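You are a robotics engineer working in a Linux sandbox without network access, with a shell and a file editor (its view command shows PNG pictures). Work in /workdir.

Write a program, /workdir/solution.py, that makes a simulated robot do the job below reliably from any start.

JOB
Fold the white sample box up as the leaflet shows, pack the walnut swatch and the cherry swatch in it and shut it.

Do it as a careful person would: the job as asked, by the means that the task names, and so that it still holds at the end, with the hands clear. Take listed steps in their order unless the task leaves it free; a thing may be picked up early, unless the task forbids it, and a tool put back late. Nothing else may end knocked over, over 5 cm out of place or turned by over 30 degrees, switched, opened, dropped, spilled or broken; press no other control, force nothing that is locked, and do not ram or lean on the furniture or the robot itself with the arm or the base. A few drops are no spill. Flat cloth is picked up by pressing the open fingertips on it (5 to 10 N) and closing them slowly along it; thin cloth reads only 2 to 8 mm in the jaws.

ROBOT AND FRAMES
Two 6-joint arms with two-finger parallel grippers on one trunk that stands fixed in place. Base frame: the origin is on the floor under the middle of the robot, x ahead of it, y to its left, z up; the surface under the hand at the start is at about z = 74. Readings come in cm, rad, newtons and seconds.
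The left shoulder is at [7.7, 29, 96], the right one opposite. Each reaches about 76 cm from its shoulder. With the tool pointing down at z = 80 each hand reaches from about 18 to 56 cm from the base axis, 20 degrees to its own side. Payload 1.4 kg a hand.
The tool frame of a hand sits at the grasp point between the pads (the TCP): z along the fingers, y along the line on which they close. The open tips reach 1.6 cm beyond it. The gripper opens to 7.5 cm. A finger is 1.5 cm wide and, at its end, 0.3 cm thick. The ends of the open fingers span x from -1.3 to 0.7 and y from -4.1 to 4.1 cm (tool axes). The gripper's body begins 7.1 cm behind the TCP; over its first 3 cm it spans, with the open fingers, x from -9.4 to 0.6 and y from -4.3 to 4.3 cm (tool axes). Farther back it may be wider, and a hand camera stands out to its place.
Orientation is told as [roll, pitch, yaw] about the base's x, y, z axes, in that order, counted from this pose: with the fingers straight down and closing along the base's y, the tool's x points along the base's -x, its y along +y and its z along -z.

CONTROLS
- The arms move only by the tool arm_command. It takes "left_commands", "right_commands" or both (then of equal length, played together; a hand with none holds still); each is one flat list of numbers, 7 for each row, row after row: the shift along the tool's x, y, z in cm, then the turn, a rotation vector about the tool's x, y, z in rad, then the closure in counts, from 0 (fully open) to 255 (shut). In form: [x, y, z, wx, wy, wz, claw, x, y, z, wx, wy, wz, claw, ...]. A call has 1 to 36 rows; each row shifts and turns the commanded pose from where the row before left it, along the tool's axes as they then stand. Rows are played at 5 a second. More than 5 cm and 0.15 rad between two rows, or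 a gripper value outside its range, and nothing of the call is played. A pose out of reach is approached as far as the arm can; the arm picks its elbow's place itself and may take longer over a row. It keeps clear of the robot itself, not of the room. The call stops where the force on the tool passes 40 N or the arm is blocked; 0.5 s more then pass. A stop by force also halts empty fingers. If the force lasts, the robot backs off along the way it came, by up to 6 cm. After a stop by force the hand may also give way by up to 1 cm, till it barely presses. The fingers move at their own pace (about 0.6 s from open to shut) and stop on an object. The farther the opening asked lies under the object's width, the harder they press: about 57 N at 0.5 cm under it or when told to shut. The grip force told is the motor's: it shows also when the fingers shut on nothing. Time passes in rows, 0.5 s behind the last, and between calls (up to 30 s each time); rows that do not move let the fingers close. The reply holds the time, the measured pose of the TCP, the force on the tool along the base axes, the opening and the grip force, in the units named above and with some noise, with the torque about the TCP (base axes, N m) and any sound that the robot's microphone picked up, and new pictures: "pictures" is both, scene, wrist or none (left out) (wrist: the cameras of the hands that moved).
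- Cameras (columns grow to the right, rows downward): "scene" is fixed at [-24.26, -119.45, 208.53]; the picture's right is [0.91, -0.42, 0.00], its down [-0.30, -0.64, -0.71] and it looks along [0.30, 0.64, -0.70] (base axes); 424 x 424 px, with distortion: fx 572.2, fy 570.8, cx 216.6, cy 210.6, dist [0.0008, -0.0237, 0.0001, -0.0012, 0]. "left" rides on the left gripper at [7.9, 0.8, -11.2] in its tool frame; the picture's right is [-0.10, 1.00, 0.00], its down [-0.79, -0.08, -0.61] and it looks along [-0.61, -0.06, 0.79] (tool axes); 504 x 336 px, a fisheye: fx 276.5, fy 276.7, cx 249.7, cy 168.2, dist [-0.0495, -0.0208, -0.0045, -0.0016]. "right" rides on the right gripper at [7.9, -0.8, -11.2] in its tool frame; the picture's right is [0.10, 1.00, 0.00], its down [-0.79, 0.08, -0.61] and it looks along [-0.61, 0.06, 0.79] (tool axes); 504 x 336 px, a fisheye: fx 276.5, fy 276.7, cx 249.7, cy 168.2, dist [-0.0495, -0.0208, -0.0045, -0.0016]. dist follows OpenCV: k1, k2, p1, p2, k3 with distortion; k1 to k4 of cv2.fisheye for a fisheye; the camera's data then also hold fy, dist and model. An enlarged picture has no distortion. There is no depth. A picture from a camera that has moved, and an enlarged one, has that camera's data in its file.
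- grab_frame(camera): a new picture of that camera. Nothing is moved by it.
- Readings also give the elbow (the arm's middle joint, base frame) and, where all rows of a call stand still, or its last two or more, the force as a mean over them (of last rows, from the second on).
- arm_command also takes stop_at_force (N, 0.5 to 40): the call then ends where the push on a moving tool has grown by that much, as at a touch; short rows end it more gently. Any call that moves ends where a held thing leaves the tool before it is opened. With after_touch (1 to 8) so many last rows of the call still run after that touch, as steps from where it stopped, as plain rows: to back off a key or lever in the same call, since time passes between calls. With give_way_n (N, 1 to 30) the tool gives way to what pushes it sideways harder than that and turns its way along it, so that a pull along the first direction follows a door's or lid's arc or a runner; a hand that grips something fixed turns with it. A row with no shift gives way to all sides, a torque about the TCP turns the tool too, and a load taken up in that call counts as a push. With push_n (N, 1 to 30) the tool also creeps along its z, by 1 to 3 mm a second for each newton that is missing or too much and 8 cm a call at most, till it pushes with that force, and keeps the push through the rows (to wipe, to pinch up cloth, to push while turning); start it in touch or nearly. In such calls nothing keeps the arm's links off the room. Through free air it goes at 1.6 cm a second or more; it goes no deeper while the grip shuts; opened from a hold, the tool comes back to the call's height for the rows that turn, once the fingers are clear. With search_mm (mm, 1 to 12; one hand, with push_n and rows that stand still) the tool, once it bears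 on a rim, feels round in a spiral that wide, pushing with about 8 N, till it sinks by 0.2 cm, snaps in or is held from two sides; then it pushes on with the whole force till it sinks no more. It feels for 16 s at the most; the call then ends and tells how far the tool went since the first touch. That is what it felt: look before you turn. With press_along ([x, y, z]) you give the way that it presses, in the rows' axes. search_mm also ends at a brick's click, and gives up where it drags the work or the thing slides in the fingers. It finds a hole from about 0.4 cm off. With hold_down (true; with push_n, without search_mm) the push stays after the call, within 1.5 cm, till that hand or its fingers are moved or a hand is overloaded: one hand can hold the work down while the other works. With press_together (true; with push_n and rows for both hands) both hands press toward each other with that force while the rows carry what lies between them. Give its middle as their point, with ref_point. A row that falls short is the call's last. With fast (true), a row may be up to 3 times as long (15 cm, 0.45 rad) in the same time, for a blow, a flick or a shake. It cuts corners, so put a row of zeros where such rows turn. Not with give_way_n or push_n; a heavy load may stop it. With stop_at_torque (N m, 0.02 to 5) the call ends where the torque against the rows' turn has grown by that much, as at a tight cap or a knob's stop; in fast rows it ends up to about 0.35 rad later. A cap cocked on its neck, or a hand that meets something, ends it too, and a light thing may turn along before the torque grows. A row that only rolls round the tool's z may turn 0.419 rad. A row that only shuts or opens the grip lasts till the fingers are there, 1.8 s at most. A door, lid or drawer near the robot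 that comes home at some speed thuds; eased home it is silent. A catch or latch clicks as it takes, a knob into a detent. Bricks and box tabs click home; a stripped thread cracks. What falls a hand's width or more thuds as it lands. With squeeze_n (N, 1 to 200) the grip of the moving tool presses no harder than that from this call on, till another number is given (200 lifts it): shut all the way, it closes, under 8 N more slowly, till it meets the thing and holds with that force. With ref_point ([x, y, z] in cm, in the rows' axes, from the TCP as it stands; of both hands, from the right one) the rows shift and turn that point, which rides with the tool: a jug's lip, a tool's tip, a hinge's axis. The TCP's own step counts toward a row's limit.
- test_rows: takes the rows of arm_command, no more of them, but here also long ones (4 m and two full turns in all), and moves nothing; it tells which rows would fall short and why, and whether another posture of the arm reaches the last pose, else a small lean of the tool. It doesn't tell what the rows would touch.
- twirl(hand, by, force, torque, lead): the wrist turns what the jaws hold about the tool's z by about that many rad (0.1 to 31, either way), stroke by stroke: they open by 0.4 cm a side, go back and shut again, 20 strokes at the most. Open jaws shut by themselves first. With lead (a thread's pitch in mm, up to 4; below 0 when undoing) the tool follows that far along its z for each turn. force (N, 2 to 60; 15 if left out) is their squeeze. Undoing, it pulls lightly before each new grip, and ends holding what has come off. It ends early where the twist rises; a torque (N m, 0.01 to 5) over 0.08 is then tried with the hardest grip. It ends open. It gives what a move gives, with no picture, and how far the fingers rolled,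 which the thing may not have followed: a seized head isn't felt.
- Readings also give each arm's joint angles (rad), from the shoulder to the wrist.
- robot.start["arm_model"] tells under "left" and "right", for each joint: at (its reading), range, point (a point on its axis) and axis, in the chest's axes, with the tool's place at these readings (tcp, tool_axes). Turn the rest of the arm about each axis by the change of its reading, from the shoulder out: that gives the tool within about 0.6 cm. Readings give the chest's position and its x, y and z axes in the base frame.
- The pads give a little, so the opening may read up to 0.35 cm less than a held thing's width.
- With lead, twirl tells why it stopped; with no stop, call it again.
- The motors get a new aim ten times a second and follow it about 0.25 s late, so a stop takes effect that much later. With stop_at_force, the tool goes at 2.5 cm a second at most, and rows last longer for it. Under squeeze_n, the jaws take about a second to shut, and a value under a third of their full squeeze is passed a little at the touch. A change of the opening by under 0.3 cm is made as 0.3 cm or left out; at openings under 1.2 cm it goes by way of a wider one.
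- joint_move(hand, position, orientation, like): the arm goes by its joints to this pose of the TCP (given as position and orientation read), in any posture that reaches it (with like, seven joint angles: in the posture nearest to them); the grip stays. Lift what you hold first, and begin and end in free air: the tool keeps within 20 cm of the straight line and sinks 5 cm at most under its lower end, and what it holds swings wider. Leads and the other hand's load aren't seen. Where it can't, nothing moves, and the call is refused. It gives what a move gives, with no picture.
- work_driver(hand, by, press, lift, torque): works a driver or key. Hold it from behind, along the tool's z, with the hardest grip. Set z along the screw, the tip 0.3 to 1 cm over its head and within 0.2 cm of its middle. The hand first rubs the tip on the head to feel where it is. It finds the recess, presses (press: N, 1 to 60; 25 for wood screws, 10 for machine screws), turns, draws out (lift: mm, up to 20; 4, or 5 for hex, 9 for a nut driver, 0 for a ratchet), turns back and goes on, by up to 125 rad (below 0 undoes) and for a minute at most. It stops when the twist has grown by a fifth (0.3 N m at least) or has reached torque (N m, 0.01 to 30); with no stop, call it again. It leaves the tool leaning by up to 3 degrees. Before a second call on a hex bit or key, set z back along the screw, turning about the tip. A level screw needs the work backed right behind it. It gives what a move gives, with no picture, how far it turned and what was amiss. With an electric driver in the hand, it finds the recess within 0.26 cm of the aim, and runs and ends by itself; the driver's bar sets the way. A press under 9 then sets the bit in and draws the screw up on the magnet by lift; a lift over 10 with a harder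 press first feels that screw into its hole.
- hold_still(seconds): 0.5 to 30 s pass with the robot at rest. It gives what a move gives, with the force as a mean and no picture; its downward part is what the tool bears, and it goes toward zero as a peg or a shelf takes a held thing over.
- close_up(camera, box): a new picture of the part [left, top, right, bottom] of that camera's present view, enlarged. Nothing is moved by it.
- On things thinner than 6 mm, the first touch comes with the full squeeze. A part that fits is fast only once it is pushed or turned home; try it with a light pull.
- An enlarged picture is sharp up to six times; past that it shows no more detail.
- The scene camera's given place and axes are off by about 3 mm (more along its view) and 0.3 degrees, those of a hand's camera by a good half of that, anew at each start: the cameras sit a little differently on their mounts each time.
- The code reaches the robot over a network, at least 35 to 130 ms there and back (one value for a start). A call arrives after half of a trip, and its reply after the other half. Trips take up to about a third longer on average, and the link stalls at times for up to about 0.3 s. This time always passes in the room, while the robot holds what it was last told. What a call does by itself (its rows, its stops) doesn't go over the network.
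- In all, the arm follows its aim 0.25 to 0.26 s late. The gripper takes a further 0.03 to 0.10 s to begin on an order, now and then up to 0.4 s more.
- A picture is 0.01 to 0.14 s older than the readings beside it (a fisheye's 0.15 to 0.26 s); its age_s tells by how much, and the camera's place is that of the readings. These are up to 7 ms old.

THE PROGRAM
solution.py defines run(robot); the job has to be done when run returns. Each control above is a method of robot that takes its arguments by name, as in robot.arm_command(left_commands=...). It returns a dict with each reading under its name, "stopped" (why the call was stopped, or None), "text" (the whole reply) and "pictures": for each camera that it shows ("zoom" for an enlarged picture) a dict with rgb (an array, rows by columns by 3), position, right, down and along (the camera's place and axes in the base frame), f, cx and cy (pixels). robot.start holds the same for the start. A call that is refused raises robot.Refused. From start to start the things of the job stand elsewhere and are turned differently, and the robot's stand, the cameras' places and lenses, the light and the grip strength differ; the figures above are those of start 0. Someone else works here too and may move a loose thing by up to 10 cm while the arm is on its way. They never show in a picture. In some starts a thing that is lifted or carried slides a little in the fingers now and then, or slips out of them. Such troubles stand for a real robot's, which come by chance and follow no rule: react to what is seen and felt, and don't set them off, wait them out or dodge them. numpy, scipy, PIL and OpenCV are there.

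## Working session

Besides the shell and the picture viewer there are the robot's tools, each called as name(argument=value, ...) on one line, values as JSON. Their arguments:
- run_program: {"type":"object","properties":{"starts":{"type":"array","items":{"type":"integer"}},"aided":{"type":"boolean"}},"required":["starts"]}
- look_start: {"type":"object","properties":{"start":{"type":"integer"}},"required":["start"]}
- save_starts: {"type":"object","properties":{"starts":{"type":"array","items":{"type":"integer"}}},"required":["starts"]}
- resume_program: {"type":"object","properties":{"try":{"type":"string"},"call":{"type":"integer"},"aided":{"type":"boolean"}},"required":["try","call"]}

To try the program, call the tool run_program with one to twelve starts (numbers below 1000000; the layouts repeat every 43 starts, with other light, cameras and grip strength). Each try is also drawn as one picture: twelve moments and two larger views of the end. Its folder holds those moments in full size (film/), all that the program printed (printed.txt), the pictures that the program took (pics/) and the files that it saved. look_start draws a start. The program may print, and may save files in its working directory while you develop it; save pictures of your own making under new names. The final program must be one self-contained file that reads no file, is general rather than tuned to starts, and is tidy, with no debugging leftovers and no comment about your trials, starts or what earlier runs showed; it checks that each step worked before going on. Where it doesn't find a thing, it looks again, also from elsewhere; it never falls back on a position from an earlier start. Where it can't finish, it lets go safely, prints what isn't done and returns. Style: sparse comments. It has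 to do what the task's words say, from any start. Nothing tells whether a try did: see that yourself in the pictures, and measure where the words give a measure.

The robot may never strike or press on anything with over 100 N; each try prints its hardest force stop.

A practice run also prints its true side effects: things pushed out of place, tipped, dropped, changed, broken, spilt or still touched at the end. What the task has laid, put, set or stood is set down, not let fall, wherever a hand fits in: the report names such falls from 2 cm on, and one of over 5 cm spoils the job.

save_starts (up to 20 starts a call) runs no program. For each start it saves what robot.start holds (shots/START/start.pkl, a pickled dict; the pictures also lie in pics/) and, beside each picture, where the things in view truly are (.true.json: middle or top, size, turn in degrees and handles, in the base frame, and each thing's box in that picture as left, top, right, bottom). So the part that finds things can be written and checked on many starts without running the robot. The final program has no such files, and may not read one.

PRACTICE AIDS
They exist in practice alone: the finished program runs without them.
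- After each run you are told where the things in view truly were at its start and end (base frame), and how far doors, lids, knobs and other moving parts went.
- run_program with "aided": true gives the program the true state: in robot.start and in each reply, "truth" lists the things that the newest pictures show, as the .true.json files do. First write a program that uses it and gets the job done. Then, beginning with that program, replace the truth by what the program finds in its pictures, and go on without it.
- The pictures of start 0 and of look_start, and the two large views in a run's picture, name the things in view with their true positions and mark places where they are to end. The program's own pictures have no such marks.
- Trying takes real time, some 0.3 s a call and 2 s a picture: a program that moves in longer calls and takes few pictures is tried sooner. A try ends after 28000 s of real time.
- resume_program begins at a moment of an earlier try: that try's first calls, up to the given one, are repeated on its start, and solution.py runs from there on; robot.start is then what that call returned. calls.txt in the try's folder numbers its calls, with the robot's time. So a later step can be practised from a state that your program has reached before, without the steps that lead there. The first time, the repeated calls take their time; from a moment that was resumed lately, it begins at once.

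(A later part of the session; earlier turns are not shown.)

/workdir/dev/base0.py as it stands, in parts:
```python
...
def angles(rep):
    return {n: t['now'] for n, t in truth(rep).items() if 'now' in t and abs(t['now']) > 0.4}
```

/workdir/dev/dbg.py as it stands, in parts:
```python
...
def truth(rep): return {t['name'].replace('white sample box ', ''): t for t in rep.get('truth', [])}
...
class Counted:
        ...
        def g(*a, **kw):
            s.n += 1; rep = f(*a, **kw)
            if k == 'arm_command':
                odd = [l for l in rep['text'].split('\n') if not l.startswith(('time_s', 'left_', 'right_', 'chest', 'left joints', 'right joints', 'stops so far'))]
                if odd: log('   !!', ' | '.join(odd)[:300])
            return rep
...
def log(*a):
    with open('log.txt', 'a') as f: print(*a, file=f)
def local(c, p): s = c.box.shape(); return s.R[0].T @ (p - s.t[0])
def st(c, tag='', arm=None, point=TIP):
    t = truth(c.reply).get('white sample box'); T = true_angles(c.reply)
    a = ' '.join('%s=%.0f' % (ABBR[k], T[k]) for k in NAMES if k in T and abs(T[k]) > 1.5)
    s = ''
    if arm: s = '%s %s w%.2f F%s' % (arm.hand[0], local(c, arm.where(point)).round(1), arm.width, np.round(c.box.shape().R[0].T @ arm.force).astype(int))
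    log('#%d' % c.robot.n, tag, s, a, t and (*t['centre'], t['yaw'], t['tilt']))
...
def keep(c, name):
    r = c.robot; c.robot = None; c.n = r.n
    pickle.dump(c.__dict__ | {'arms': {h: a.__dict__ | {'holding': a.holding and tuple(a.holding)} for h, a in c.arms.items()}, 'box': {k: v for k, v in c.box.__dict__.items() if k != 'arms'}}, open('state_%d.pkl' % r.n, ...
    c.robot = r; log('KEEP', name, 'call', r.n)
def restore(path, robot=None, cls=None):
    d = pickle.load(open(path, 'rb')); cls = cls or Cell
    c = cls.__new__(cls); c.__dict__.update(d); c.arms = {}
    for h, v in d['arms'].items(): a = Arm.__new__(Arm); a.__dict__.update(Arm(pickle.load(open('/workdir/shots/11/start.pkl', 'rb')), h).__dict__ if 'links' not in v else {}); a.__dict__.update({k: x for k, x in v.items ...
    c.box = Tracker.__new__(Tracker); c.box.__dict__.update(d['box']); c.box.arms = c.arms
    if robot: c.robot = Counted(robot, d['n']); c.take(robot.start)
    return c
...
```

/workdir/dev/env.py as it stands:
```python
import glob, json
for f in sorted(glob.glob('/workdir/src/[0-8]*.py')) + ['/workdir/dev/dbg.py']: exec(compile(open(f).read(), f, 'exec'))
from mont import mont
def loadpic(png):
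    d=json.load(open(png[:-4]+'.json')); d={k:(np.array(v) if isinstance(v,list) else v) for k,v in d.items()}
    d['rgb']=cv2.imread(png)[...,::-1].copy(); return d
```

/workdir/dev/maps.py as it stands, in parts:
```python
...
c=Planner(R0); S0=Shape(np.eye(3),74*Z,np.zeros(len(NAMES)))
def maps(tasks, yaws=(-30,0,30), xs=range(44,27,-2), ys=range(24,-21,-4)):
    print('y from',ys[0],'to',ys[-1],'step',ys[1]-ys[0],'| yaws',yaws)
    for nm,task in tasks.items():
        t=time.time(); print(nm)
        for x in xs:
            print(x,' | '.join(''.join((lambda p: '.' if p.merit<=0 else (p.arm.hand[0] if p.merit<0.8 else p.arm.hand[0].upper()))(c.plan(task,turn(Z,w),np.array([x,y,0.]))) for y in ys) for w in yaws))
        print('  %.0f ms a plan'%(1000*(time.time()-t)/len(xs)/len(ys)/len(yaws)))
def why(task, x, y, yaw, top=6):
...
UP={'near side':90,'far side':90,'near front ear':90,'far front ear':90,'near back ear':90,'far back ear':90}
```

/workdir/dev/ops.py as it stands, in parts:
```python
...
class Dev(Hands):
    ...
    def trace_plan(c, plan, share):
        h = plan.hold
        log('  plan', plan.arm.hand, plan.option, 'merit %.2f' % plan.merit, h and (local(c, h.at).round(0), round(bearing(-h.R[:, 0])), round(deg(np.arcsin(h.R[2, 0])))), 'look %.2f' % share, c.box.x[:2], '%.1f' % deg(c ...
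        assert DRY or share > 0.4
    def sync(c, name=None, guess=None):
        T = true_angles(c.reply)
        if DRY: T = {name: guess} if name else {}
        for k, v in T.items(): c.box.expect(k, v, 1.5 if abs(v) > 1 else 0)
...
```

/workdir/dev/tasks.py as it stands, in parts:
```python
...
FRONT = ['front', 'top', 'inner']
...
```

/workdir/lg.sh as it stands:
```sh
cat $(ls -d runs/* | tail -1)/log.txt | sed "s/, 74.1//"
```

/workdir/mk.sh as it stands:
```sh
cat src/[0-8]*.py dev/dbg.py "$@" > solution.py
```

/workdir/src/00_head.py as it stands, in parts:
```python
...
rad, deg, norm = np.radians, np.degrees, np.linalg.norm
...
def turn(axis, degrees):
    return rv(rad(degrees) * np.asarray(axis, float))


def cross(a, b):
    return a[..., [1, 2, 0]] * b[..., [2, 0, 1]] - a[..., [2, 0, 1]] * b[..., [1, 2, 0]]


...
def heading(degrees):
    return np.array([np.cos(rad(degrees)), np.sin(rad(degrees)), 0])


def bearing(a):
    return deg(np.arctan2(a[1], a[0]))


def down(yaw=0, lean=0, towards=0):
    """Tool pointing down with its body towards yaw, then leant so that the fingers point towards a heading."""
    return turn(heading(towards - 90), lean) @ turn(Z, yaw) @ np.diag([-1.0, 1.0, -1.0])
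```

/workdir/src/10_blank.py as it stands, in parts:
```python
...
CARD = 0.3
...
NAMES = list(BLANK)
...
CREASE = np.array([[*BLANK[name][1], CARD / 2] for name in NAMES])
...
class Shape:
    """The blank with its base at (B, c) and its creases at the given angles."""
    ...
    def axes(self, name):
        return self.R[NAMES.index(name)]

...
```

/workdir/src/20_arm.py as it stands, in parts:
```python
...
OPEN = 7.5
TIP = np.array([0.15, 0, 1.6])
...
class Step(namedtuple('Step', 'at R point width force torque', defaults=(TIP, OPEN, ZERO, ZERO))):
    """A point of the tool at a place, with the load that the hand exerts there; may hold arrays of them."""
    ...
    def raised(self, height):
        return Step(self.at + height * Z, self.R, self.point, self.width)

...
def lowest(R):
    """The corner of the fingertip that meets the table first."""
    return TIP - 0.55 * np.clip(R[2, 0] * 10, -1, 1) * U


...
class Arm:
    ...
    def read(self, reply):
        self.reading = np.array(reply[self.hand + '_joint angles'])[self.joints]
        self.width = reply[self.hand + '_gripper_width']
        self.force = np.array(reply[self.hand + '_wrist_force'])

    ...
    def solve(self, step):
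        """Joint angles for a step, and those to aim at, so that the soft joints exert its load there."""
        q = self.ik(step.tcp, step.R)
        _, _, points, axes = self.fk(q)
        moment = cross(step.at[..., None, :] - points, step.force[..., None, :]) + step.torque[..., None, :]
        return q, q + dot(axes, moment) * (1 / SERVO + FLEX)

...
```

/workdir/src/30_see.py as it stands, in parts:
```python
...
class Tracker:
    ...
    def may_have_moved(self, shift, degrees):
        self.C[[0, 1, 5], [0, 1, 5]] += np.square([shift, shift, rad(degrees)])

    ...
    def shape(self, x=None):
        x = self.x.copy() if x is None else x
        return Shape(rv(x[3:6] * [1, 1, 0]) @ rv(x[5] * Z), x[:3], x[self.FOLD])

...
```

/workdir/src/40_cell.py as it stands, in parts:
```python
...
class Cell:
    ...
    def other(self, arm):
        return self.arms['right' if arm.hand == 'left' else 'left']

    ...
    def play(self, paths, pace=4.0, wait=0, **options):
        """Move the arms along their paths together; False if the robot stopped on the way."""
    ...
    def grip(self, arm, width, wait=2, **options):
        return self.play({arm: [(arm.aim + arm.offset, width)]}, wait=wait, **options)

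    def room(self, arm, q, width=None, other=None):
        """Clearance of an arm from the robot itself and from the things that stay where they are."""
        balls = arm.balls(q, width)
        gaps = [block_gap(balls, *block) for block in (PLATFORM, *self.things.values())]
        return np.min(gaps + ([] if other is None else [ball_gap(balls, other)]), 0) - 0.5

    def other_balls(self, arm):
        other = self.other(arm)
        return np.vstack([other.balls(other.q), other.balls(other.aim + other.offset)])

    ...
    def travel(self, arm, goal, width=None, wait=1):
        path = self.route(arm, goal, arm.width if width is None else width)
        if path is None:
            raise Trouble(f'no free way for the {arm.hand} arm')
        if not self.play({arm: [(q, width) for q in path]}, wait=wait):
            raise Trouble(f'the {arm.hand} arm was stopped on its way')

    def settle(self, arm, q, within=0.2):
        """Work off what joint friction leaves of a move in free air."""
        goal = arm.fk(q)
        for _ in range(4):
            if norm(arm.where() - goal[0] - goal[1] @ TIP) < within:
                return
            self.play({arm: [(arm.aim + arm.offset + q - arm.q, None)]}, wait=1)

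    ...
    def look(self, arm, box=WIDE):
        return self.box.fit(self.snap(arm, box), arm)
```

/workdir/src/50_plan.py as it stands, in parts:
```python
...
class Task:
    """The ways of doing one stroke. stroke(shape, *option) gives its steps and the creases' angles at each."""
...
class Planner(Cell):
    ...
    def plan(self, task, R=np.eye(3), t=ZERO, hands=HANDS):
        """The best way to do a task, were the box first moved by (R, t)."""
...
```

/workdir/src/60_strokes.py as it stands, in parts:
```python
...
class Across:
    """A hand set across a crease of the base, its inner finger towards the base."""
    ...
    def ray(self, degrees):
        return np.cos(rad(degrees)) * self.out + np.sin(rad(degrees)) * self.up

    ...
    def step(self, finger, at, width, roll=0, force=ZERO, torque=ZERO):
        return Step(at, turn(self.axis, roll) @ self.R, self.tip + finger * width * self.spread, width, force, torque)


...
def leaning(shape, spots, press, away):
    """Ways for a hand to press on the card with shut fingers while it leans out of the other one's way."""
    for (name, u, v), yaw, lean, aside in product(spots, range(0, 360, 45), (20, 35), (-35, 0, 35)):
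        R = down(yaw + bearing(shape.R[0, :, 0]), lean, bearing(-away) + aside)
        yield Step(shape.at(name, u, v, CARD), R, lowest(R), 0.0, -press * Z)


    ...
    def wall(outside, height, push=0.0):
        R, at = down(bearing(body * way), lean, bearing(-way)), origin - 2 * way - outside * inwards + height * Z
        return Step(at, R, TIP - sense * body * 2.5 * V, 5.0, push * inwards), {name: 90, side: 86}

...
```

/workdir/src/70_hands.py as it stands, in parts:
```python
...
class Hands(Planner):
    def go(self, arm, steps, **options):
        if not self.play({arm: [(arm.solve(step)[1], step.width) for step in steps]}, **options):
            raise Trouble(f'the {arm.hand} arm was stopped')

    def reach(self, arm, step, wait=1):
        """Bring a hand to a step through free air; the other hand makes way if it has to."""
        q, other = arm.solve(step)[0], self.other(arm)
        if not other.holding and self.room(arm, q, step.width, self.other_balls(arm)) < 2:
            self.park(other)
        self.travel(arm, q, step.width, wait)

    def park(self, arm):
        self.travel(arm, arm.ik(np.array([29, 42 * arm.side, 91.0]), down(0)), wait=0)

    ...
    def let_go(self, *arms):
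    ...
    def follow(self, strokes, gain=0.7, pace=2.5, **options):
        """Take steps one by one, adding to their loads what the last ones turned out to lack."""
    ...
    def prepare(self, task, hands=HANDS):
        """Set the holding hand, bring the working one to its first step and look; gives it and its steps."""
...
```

```bash
cd /workdir && sh lg.sh | sed 's/FS=.. FFE=.. FBE=..//; s/NS=.. NFE=.. NBE=..//; s/front=.. top=.. inner=..//; s/back=-*0 lid=-*0//'
```

```text
  slid [42.56 -9.19] -2.8
  view 0.59 [41.64 -9.32] 1.5 [42.0, -8.4] 0.0
KEEP placed call 448
  plan left (22.8, -1, 0) merit 1.50 None look 0.75 [41.43 -9.01] 0.0
#456 shut l [-9.  22.5  0.3] w3.90 F[ 1  1 23] top=91 inner=88 FS=89 FBE=90 FW=95  (41.9, -8.5, 74.2, 0.0, 0)
#457 up l [-9.2 22.8  0.2] w3.54 F[-2  2 20] top=91 inner=88 FS=89 FBE=90 FW=95  NW=40 (41.9, -8.5, 74.2, 0.0, 0)
#458 nip done  top=91 inner=88 FS=89 FBE=90 FW=95  NW=15 (41.9, -8.5, 74.2, 0.0, 0)
  plan right (19.3, 1, 28, (12, 12)) merit 0.81 (array([ 5., 25.,  0.]), -30, 0) look 0.95 [41.35 -8.93] -0.2
#483 sweep done  inner=88 FS=89 FBE=90 FW=95  NW=93 (42.2, -8.5, 74.2, 1.0, 0)
KEEP near wing call 483
  plan left (-3, 1, 0) merit 1.47 None look 0.60 [41.56 -9.01] 0.0
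#490 shut l [-3.  27.7  0.3] w4.34 F[ 0  0 25] top=91 inner=88  FW=95  NW=93 (42.2, -8.3, 74.2, 1.0, 0)
#491 up l [-3.2 27.8  0.4] w3.47 F[-2  1 22] top=91 inner=88 tuck=41  FW=95  NW=93 (42.2, -8.4, 74.2, 1.0, 0)
#492 nip done  top=91 inner=88 tuck=13  FW=95  NW=93 (42.2, -8.5, 1.0, 0)
  plan left (3, 1, 0, (12, 32)) merit 1.44 (array([-5., 16.,  0.]), -30, -28) look 0.66 [41.56 -9.  ] 0.0
#521 sweep done  inner=88 tuck=93 FS=89 FBE=90 FW=95  NW=93 (42.2, -8.5, 74.2, 1.0, 0)
KEEP tuck call 521
```

```bash
cd /workdir; cat >> src/60_strokes.py <<'E'
def on_lid(shape, along, lid, back=None):
    """The blank with its lid swung to an angle, the back wall leading, and the creases' angles."""
    back = min(max(lid - 9, lid * 0.6), 90) if back is None else back
    folds = {'back': back, 'lid': lid - back}
    return shape.folded(folds), folds


def raise_lid(shape, along, body, pitch):
    """A fingertip on the tuck carries the lid up until the back wall stands, and eases it back."""
    hand = Across(shape, 'back', along, body, pitch)

    def carrying(degrees, grip, push, away=0.0):
        folded, folds = on_lid(shape, along, degrees)
        out = folded.axes('lid')[:, 1]
        at = folded.at('tuck', along, 28.13 + 0.8, 0) + away * out
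        return hand.step(hand.OUTER, at, OPEN, -15, push * cross(hand.axis, out) - grip * out), folds

    before, after = carrying(0, 0, 0, 1.0), carrying(45, 0, 0, 2.0)
    steps = [(before[0].raised(5), before[1]), before, carrying(0, 0, 0, -0.2), carrying(0, 4, 0)]
    steps += [carrying(degrees, 4, min(degrees / 20, 1)) for degrees in (3, 9, 18, 30, 44, 58, 72, 86, 98)]
    return steps + [carrying(80, 3, 0.5), carrying(60, 3, 0), carrying(45, 1, 0), after, (after[0].raised(4), after[1])]


def shut_lid(shape, along, body, pitch, lean):
    """The outer pad swings the lid over till the tuck meets the front wall, and then presses it home."""
    hand, first = Across(shape, 'back', along, body, pitch), shape.angle('back') + shape.angle('lid')

    def carrying(degrees, push, away=0.0):
        folded, folds = on_lid(shape, along, degrees, shape.angle('back') if degrees == first else None)
        if degrees < 90 - lean:
            at = folded.at('lid', along, 28.2, 0) - 1.6 * hand.ray(90 - lean)
        else:
            at = folded.at('lid', along, np.interp(degrees, [65, 150], [26.6, 24.5]), 0)
        return hand.step(hand.OUTER, at + away * hand.out, OPEN, -lean, push * folded.axes('lid')[:, 2]), folds

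    before = carrying(first, 0, 1.5)
    steps = [(before[0].raised(5), before[1]), before]
    steps += [carrying(first + f * (156 - first), min(3 * f, 1.2)) for f in np.linspace(0, 1, 9)]
    steps += [carrying(167, 2), carrying(175, 3), carrying(180, 6), carrying(180, 16)]
    return steps + [(steps[-1][0].raised(h), steps[-1][1]) for h in (0, 5)]


def guide_tuck(shape, along, yaw, lean):
    """Shut fingers stop the box from sliding while the lid comes over, and then push the tuck in."""
    v = shape.R[0, :, 1]
    R = down(bearing(v) + yaw, lean, bearing(v))
    return [(Step(shape.at('base', along, at, z), R, TIP, 0.0), {}) for at, z in
            ((-10.5, 7), (-9.8, 2.2), (-8.7, 2.2), (-9.8, 2.2), (-9.5, 6), (-6.6, 6), (-10.5, 7))]


SWATCH = np.array([11, 4.8, 1.7])


def carry(middle, yaw, goal, goal_yaw, body, pitch, flip):
    """Take a swatch by its long sides and set it down elsewhere."""
    steps = []
    for at, angle, widths in ((middle, yaw + body, (OPEN, OPEN, 4.8, 4.8)), (goal, goal_yaw + flip, (4.8, 4.8, 5.7, 5.7))):
        R = down(angle, pitch, angle)
        low = at - 0.5 * Z + 0.9 * np.sin(rad(pitch)) * heading(angle)
        steps += [Step(low + h * Z, R, lowest(R), w) for h, w in zip((8, 0, 0, 8), widths)]
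    return [(step, {}) for step in steps]


E
cat >> dev/tasks.py <<'E'
LIDDED = ['lid', 'tuck', 'back']
def t_lift(S):
    return Task(S, raise_lid, product((-4, 0, 4), (1, -1), (-14, 0, 14, 28, 40)), LIDDED, leaning(S, [('base', u, v) for u in (-4, 0, 4) for v in (-2, 0.5)], 14, -S.R[0, :, 1]), liking=lambda a, b, p: -abs(p) / 60 - abs(a) / 20)
def t_shut(S):
    return Task(S, shut_lid, product((-3, 0, 3), (1, -1), (-14, 0, 14, 28, 40), (20, 32)), LIDDED, liking=lambda a, b, p, l: -abs(p) / 60 - abs(a) / 20)
def t_guide(S):
    return Task(S.folded({'back': 90, 'lid': 75}), guide_tuck, product((-3, 0, 3), range(0, 360, 30), (30, 42)), FRONT + LIDDED, liking=lambda a, y, l: -abs(a) / 20)
def t_carry(S, middle, yaw, u):
    goal = S.at('base', u, 0.2, CARD + 0.85)
    return Task(S, lambda s, *o: carry(middle, yaw, goal, bearing(S.R[0, :, 1]), *o), product((0, 180), (-24, -12, 0, 12, 24, 36), (0, 180)), liking=lambda b, p, f: -abs(p) / 30)
E
python3 - <<'E'
exec(open('dev/maps.py').read())
F=dict(UP,front=90,top=90,inner=90,tuck=94); F['near wing']=F['far wing']=94; S=S0.folded(F); S2=S.folded({'back':42})
maps({'lift':t_lift(S),'shut':t_shut(S2),'guide':t_guide(S2)},yaws=(-20,0,20),xs=range(47,31,-3),ys=range(8,-25,-4))
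S=Shape(turn(Z,1),np.array([42.2,-8.5,74]),S2.angles)
for m,y in (((37.3,-25.7),-38),((58.8,-20.7),63)):
    for u in (-3.7,3.7):
        t=t_carry(S,np.array([*m,74.85]),y,u); p=c.plan(t); print(m,u,p.merit,p.arm and p.arm.hand,p.option)
why(t,0,0,0,3)
E
```

```text
y from 8 to -24 step -4 | yaws (-20, 0, 20)
lift
47 LLLLLLLL. | LLLLLLL.. | LLLLLL...
44 LLLLLLLLl | LLLLLLLL. | LLLLLL...
41 LLLLLLLLL | LLLLLLLL. | LLLLLLl..
38 LLLLLLLLL | LLLLLLLL. | LLLLLLl..
35 LLLLLLLLL | LLLLLLLl. | LLLLLL...
32 LLLLLLLLL | LLLLLLLl. | LLLLLL...
  22 ms a plan
shut
47 LLLLl.... | LLLL..rrR | LLLlrRRRR
44 LLLLLl... | LLLLL.rRR | LLLLlRRRR
41 LLLLLL... | LLLLLlrRR | LLLLLRRRR
38 LLLLLLl.. | LLLLLLlRR | LLLLLRRRR
35 LLLLLL... | LLLLLLlrr | LLLLLLRRR
32 LLLLLL... | LLLLLLl.r | LLLLLLrRR
  14 ms a plan
guide
47 RRRRRRRRR | RRRRRRRRR | RRRRRRRRR
44 RRRRRRRRR | RRRRRRRRR | RRRRRRRRR
41 RRRRRRRRR | RRRRRRRRR | RRRRRRRRR
38 RRRRRRRRR | RRRRRRRRR | RRRRRRRRR
35 RRRRRRRRR | RRRRRRRRR | RRRRRRRRR
32 RRRRRRRRR | RRRRRRRRR | RRRRRRRRR
  10 ms a plan
(37.3, -25.7) -3.7 1.113168560064866 right (0, 0, 0)
(37.3, -25.7) 3.7 1.113168560064869 right (0, 0, 0)
(58.8, -20.7) -3.7 1.3922460776375236 right (0, 24, 0)
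(58.8, -20.7) 3.7 1.392246077637515 right (0, 24, 0)
1.39 right (0, 24, 0) card 1.4 joint 1.9 (step 0 j2) strain 8.0 (5) platform 20.0
1.22 right (0, 36, 0) card 1.2 joint 5.3 (step 0 j2) strain 8.0 (5) platform 21.2
-0.73 right (180, -24, 180) card -0.7 joint -0.4 (step 0 j5) strain 8.0 (1) platform 21.3
plan 1.392246077637515 holds None
```

```bash
cd /workdir && python3 - <<'E'
s=open('src/60_strokes.py').read()
old=s[s.index('def guide_tuck('):s.index('SWATCH = ')]
s=s.replace(old,'''def guiding(shape):
    """Ways for shut fingers to push the tuck in over the front wall."""
    v = shape.R[0, :, 1]
    for along, yaw, lean in product((-3, 0, 3), range(0, 360, 30), (30, 42)):
        yield Step(shape.at('base', along, -6.6, 5.9), down(bearing(v) + yaw, lean, bearing(v)), TIP, 0.0)


''')
open('src/60_strokes.py','w').write(s)
s=open('dev/tasks.py').read()
s=s.replace("(20, 32)), LIDDED, liking","(20, 32)), LIDDED, guiding(S), FRONT + LIDDED, liking")
s=s[:s.index('def t_guide')]+s[s.index('def t_carry'):]
open('dev/tasks.py','w').write(s)
E
cat >> dev/ops.py <<'E'
    def do_lift(c):
        c.watch = LIDDED
        arm, steps = c.prepare(t_lift(c.box.shape()))
        c.go(arm, steps[1:2], wait=1); c.settle(arm, arm.solve(steps[1])[0]); c.go(arm, steps[2:4], pace=2)
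        c.follow({arm: steps[4:-5]}, gain=0.4)
        c.go(arm, steps[-5:], pace=2.5, wait=2); c.let_go(c.other(arm)); st(c, 'lift done'); c.sync('back', 42)
    def do_pack(c, name, u):
        t = truth(c.robot.r.start if name not in truth(c.reply) else c.reply).get(name) or c.known[name]
        task = t_carry(c.box.shape(), np.array(t['centre']) + 0.05 * Z, t['yaw'], u); plan = c.plan(task); arm = plan.arm
        steps = [s for s, _ in task.stroke(None, *plan.option)]; log('  carry', plan.arm.hand, plan.option, plan.merit)
        c.reach(arm, steps[0]); c.go(arm, [steps[1].raised(2)], wait=1); c.settle(arm, arm.solve(steps[1].raised(2))[0]); c.go(arm, steps[1:2], pace=2, wait=1)
        c.grip(arm, 0, wait=0, squeeze_n=30); st(c, 'gripped', arm)
        c.play({arm: [(arm.solve(steps[3].raised(2))[0], None)]}, pace=3)
        o = c.other(arm); q = arm.solve(steps[4])[0]
        if c.room(arm, q, 5, c.other_balls(arm)) < 3: c.park(o)
        c.travel(arm, q, None); c.settle(arm, q)
        c.play({arm: [(arm.solve(steps[5]._replace(force=-3 * Z))[1], None)]}, pace=2, wait=1); st(c, 'down', arm)
        c.go(arm, [steps[6], steps[6]], wait=1, squeeze_n=200); c.go(arm, steps[7:]); log('  ', truth(c.reply).get(name))
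    def do_shut(c):
        c.watch = LIDDED + ['near wing', 'far wing']
        task = t_shut(c.box.shape()); plan = c.plan(task); arm = plan.arm; o = c.other(arm); h = plan.hold
        steps = [s for s, _ in task.stroke(c.box.shape(), *plan.option)]
        c.reach(arm, steps[0], wait=2); c.box.may_have_moved(0.3, 1); c.trace_plan(plan, c.look(arm))
        S = c.box.shape(); along = local(c, h.at)[0]; g = lambda v, z: h._replace(at=S.at('base', along, v, z))
        c.reach(o, g(-10.5, 7)); c.go(o, [g(-9.6, 2.2)], wait=1); c.settle(o, o.solve(g(-9.6, 2.2))[0]); c.go(o, [g(-8.8, 2.2)]); st(c, 'stop', o)
        steps = [s for s, _ in task.stroke(S, *plan.option)]
        c.go(arm, steps[1:2], wait=1); c.follow({arm: steps[2:11]}, gain=0.4)
        c.go(o, [g(-9.8, 2.2), g(-9.5, 5.9)], wait=1); c.settle(o, o.solve(g(-9.5, 5.9))[0]); st(c, 'guide', o)
        c.follow({arm: steps[11:12]}); c.follow({o: [g(-7.6, 5.9), g(-6.6, 5.9)]}); st(c, 'pushed', o)
        c.follow({arm: steps[12:13]}); c.go(o, [g(-9.5, 6.3), g(-12, 9)])
        c.follow({arm: steps[13:15]}); keep(c, 'pressed'); c.go(arm, steps[15:], pace=2, wait=3); st(c, 'shut done')
E
cat > dev/e28.py <<'E'
def run(robot):
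    c = restore('/workdir/runs/052_start11/state_521.pkl', robot, Dev); c.verbose = 1
    c.known = {'walnut swatch': {'centre': [37.3, -25.7, 74.8], 'yaw': -38}, 'cherry swatch': {'centre': [58.8, -20.7, 74.8], 'yaw': 63}}
    c.do_lift(); keep(c, 'lifted'); assert c.box.angle('back') > 20
    c.do_pack('cherry swatch', 3.7); c.do_pack('walnut swatch', -3.7); keep(c, 'packed')
    c.do_shut(); keep(c, 'shut')
E
sh mk.sh dev/tasks.py dev/ops.py dev/e28.py && python3 - 052_start11/state_521.pkl < dev/dry.py; grep 'plan\|carry' /tmp/dry/log.txt
```

```text
22
lines;
  plan left (0, 1, 14) merit 1.41 (array([0., 1., 0.]), 90, -35) look 0.00 [41.56 -9.  ] 0.0
  carry right (0, 24, 0) 1.4533426981395674
  carry right (0, 0, 0) 1.142604467163293Traceback (most recent call last):
  File "<stdin>", line 35, in <module>
  File "/workdir/solution.py", line 1337, in run
    c.do_shut(); keep(c, 'shut')
    ~~~~~~~~~^^
  File "/workdir/solution.py", line 1321, in do_shut
    task = t_shut(c.box.shape()); plan = c.plan(task); arm = plan.arm; o = c.other(arm); h = plan.hold
                                                                           ~~~~~~~^^^^^
  File "/workdir/solution.py", line 528, in other
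    return self.arms['right' if arm.hand == 'left' else 'left']
                                ^^^^^^^^
AttributeError: 'NoneType' object has no attribute 'hand'
```

```bash
cd /workdir && python3 - <<'E'
s=open('src/60_strokes.py').read()
old=s[s.index('def shut_lid('):s.index('def guiding(')]
s=s.replace(old,'''def shut_lid(shape, along, yaw, lean):
    """Shut fingers swing the lid over till the tuck meets the front wall, and then press it home."""
    v, first = shape.R[0, :, 1], shape.angle('back') + shape.angle('lid')
    R = down(bearing(v) + yaw, lean, bearing(-v))

    def carrying(degrees, push, away=0.0):
        folded, folds = on_lid(shape, along, degrees, shape.angle('back') if degrees == first else None)
        at = folded.at('lid', along, np.interp(degrees, [65, 150], [26.6, 25]), -0.3)
        under = folded.at('lid', along, 28.2, 0) + 1.8 * R[:, 2] + 0.8 * v
        at = at + np.interp(degrees, [60, 85], [1, 0]) * (under - at)
        return Step(at + away * v, R, TIP, 0.0, push * folded.axes('lid')[:, 2]), folds

    before = carrying(first, 0, 1.5)
    steps = [(before[0].raised(5), before[1]), before]
    steps += [carrying(first + f * (156 - first), min(3 * f, 1.2)) for f in np.linspace(0, 1, 9)]
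    steps += [carrying(167, 2), carrying(175, 3), carrying(180, 6), carrying(180, 16)]
    return steps + [(steps[-1][0].raised(h), steps[-1][1]) for h in (0, 5)]


''')
open('src/60_strokes.py','w').write(s)
s=open('dev/tasks.py').read()
s=s.replace("product((-3, 0, 3), (1, -1), (-14, 0, 14, 28, 40), (20, 32)), LIDDED","product((-3, 0, 3), range(-90, 91, 30), (28, 40)), LIDDED").replace("guiding(S), FRONT + LIDDED, liking=lambda a, b, p, l: -abs(p) / 60 - abs(a) / 20)","guiding(S), FRONT + LIDDED, liking=lambda a, y, l: l / 50 - abs(a) / 20)")
open('dev/tasks.py','w').write(s)
exec(open('dev/maps.py').read())
F=dict(UP,front=90,top=90,inner=90,tuck=94); F['near wing']=F['far wing']=94; S=S0.folded(F); S2=S.folded({'back':42})
maps({'shut':t_shut(S2)},yaws=(-20,0,20),xs=range(47,31,-3),ys=range(8,-25,-4))
E
sh mk.sh dev/tasks.py dev/ops.py dev/e28.py && python3 - 052_start11/state_521.pkl < dev/dry.py; grep 'plan\|carry' /tmp/dry/log.txt
```

```text
y from 8 to -24 step -4 | yaws (-20, 0, 20)
shut
47 ......... | LLLLl.... | LLll.....
44 ......... | LLLLL.... | LLll.....
41 ...lll... | LLLLLl... | LLLl.....
38 .lLLLLl.. | LLLLLl... | LLLl.....
35 lLLLLLL.. | LLLLLl... | LLLll....
32 LLLLLLl.. | LLLLLl... | LLLll....
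  14 ms a plan
44
lines;
  plan left (0, 1, 14) merit 1.41 (array([0., 1., 0.]), 90, -35) look 0.00 [41.56 -9.  ] 0.0
  carry right (0, 24, 0) 1.4533426981395674
  carry right (0, 0, 0) 1.142604467163293
  plan left (-3, -90, 28) merit 0.84 (array([-0., -7.,  6.]), -90, 42) look 0.00 [41.56 -9.  ] 0.0
```

resume_program(try="052_start11", call=521, aided=true)

```text
start 11: the program crashed; ended at 826 s after 20 calls; force stops 0; side effects: none; picture: runs/053_start11/film.png
truly, at the start (base frame, cm): white sample box middle [41.9, 12.7, 74.1], turned -3.0 degrees; walnut swatch middle [37.3, -25.7, 74.8], turned -38.0 degrees; white sample box inside top [41.9, 12.9, 74.3], turned -3.0 degrees; cherry swatch middle [58.8, -20.7, 74.8], turned 63.0 degrees; white sample box left side middle [29.9, 13.2, 74.1], turned to 0.0 degrees (shut 90.0, open 0.0); white sample box left front ear middle [29.5, 2.5, 74.1], turned to -0.0 degrees (shut 90.0, open 0.0); white sample box left back ear middle [30.4, 23.7, 74.1], turned to 0.0 degrees (shut 90.0, open 0.0); white sample box front wall middle [41.5, 2.2, 74.1], turned to -0.0 degrees (shut 90.0, open 0.0); white sample box back wall middle [42.4, 23.2, 74.1], turned to -0.0 degrees (shut 90.0, open 0.0); white sample box wall top middle [41.3, -0.5, 74.1], turned to -0.0 degrees (shut 90.0, open 0.0); white sample box inner wall middle [41.2, -3.2, 74.1], turned to 0.0 degrees (shut 90.0, open 0.0); white sample box left lid wing middle [31.9, 34.0, 74.1], turned to 0.0 degrees (shut 90.0, open 0.0); white sample box right side middle [53.9, 12.1, 74.1], turned to 0.0 degrees (shut 90.0, open 0.0); white sample box lid middle [42.8, 33.2, 74.1], turned to 0.0 degrees (shut 90.0, open 0.0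); white sample box right front ear middle [53.4, 1.4, 74.1], turned to -0.0 degrees (shut 90.0, open 0.0); white sample box right back ear middle [54.4, 22.6, 74.1], turned to 0.0 degrees (shut 90.0, open 0.0)
truly, at the end (base frame, cm): white sample box middle [42.2, -8.5, 74.1], turned 1.0 degrees; walnut swatch middle [37.3, -25.7, 74.8], turned -38.0 degrees; white sample box inside top [42.2, -8.4, 74.3], turned 1.0 degrees; cherry swatch middle [58.8, -20.7, 74.8], turned 63.0 degrees; white sample box inner wall middle [42.3, -16.0, 76.5], turned to 88.4 degrees (shut 90.0, open 0.0); white sample box wall top middle [42.3, -16.4, 78.8], turned to 90.7 degrees (shut 90.0, open 0.0); white sample box front wall middle [42.3, -16.7, 76.5], turned to 89.4 degrees (shut 90.0, open 0.0); white sample box left side middle [32.5, -8.7, 76.5], turned to 89.5 degrees (shut 90.0, open 0.0); white sample box left front ear middle [35.6, -16.5, 76.5], turned to 89.6 degrees (shut 90.0, open 0.0); white sample box left back ear middle [35.1, -0.7, 76.5], turned to 88.1 degrees (shut 90.0, open 0.0); white sample box right side middle [51.9, -8.4, 76.5], turned to 89.2 degrees (shut 90.0, open 0.0); white sample box back wall middle [42.1, 2.0, 74.2], turned to 0.0 degrees (shut 90.0, open 0.0); white sample box right back ear middle [49.1, -0.6, 76.5], turned to 90.1 degrees (shut 90.0, open 0.0); white sample box lid middle [42.0, 12.0, 74.2], turned to -0.0 degrees (shut 90.0, open 0.0); white sample box lid flap middle [41.9, 19.5, 76.1], turned to 93.0 degrees (shut 90.0, open 0.0); white sample box right lid wing middle [51.0, 12.4, 75.9], turned to 95.0 degrees (shut 90.0, open 0.0)
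truly, parts that move: white sample box left side turns from 90 (shut) to 0 (open) degrees: 0 at the start, 0 to 89.6 on the way, 89.5 at the end; white sample box left front ear turns from 90 (shut) to 0 (open) degrees: -0 at the start, -0 to 89.6 on the way, 89.6 at the end; white sample box left back ear turns from 90 (shut) to 0 (open) degrees: 0 at the start, 0 to 88.2 on the way, 88.1 at the end; white sample box front wall turns from 90 (shut) to 0 (open) degrees: -0 at the start, -0 to 89.4 on the way, 89.4 at the end; white sample box back wall turns from 90 (shut) to 0 (open) degrees: -0 at the start, -0.1 to 8.7 on the way, 0 at the end; white sample box wall top turns from 90 (shut) to 0 (open) degrees: -0 at the start, -0 to 90.7 on the way, 90.7 at the end; white sample box inner wall turns from 90 (shut) to 0 (open) degrees: 0 at the start, 0 to 88.4 on the way, 88.4 at the end; white sample box left lid wing turns from 90 (shut) to 0 (open) degrees: 0 at the start, 0 to 172 on the way, 92.9 at the end
Traceback (most recent call last):
  File "solution.py", line 1335, in run
    c.do_lift(); keep(c, 'lifted'); assert c.box.angle('back') > 20
                                           ^^^^^^^^^^^^^^^^^^^^^^^^
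AssertionError
```

```bash
cd /workdir && sh lg.sh | sed 's/FS=.. FFE=.. FBE=..//; s/NS=.. NFE=.. NBE=..//; s/front=.. top=.. inner=..//; s/ ff \[[^]]*\]//'
```

```text
  plan left (0, 1, 14) merit 1.41 (array([-0.,  1.,  0.]), 90, -35) look 0.44 [41.7  -9.14] -0.1
    l at [-0.3 28.   1.3] lag [0.3 0.2 0.6] F [-1. -3.  4.] w7.5 lid=1 tuck=103 back=0 (42.2, -8.6, 1.0)
    l at [-0.2 27.8  3.4] lag [0.2 0.1 0.4] F [-1. -3.  4.] w7.5 lid=4 tuck=103 back=4 (42.2, -8.6, 1.0)
    l at [-0.2 26.9  6.3] lag [0.2 0.2 0.2] F [-0. -3.  3.] w7.5 lid=9 tuck=105 back=9 (42.2, -8.6, 1.0)
    l at [-0.1 23.7 10.1] lag [0.1 1.7 0.2] F [-1. -0.  3.] w7.5 lid=-0 tuck=94 back=0 (42.2, -8.6, 1.0)
    l at [-0.3 21.5 13.5] lag [0.3 1.  0.6] F [-0.  1.  3.] w7.5 lid=-0 tuck=93 back=0 (42.2, -8.6, 1.0)
    l at [-0.1 18.2 17.3] lag [ 0.1  0.5 -0.2] F [-0.  1.  0.] w7.5 lid=-0 back=0 (42.2, -8.6, 1.0)
    l at [-0.4 14.3 18.9] lag [0.4 0.  0.3] F [-0.  0.  1.] w7.5 lid=-0 back=0 (42.2, -8.6, 1.0)
    l at [-0.3  9.8 19.5] lag [ 0.3 -0.4  0.6] F [-1.  1.  1.] w7.5 lid=-0 back=0 (42.2, -8.6, 1.0)
    l at [-0.3  6.1 19.2] lag [ 0.3 -0.8  0.7] F [-1.  1.  1.] w7.5 lid=-0 back=0 (42.2, -8.6, 1.0)
#541 lift done   tuck=93 FS=89 FBE=90 FW=95  (42.2, -8.5, 1.0, 0)
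KEEP lifted call 541
```

```bash
cd /workdir; python3 - <<'E'
s=open('src/60_strokes.py').read()
old=s[s.index('def raise_lid('):s.index('def shut_lid(')]
s=s.replace(old,'''def raise_lid(shape, wing, lean):
    """A light pinch on a wing, which pivots between the pads, carries the lid up until the back wall stands."""
    v = shape.R[0, :, 1]

    def carrying(degrees, push=0.0, width=0.0, away=0.0):
        folded, folds = on_lid(shape, 0, degrees)
        R = down(bearing(-v), np.interp(degrees, [25, 98], [0, lean]), bearing(v))
        at = folded.at(wing, np.sign(CREASE[NAMES.index(wing), 0]) * 11.1, 21.3) - away * R[:, 2]
        return Step(at, R, TIP, width, push * folded.axes('lid')[:, 2]), folds

    steps = [carrying(0, 0, 3, 4), carrying(0, 0, 3), carrying(0)]
    steps += [carrying(degrees, min(degrees / 25, 1.5)) for degrees in (10, 25, 40, 55, 70, 85, 99)]
    return steps + [carrying(75, 0.5), carrying(48), carrying(48, 0, 3), carrying(48, 0, 3, 5)]


''')
open('src/60_strokes.py','w').write(s)
s=open('dev/tasks.py').read()
old=s[s.index('def t_lift('):s.index('def t_shut(')]
s=s.replace(old,'''def t_lift(S, leans=(27, 35)):
    return Task(S, raise_lid, product(('near wing', 'far wing'), leans), ['near wing', 'far wing'], leaning(S, [('base', u, v) for u in (-5, 0, 5) for v in (-2, 1.5)], 14, -S.R[0, :, 1]))
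''')
open('dev/tasks.py','w').write(s)
exec(open('dev/maps.py').read())
F=dict(UP,front=90,top=90,inner=90,tuck=94); F['near wing']=F['far wing']=94; S=S0.folded(F)
t=t_lift(S); print(t.room)
maps({'lift':t},yaws=(-20,0,20),xs=range(47,31,-3),ys=range(8,-25,-4)); why(t,42,-8,0)
E
```

```text
[-0.65 -0.14 -0.65 -0.14]
y from 8 to -24 step -4 | yaws (-20, 0, 20)
lift
47 ......... | ......... | .........
44 ......... | ......... | .........
41 ......... | ......... | .........
38 ......... | ......... | .........
35 ......... | ......... | .........
32 ......... | ......... | .........
  2 ms a plan
-3.33 right ('far wing', 27) card -0.7 joint -3.3 (step 5 j2) strain 7.3 (9) platform 10.8
-3.34 right ('far wing', 35) card -0.1 joint -3.3 (step 5 j2) strain 7.3 (9) platform 10.8
-3.56 left ('far wing', 27) card -0.7 joint -3.6 (step 9 j3) strain 7.3 (7) platform 11.5
-4.40 left ('far wing', 35) card -0.1 joint -4.4 (step 9 j3) strain 7.3 (7) platform 10.5
-4.55 left ('near wing', 27) card -0.7 joint -4.5 (step 9 j3) strain 7.2 (8) platform 7.1
-5.05 right ('near wing', 27) card -0.7 joint -5.0 (step 0 j5) strain 7.2 (9) platform 8.3
plan -1 holds 33
```

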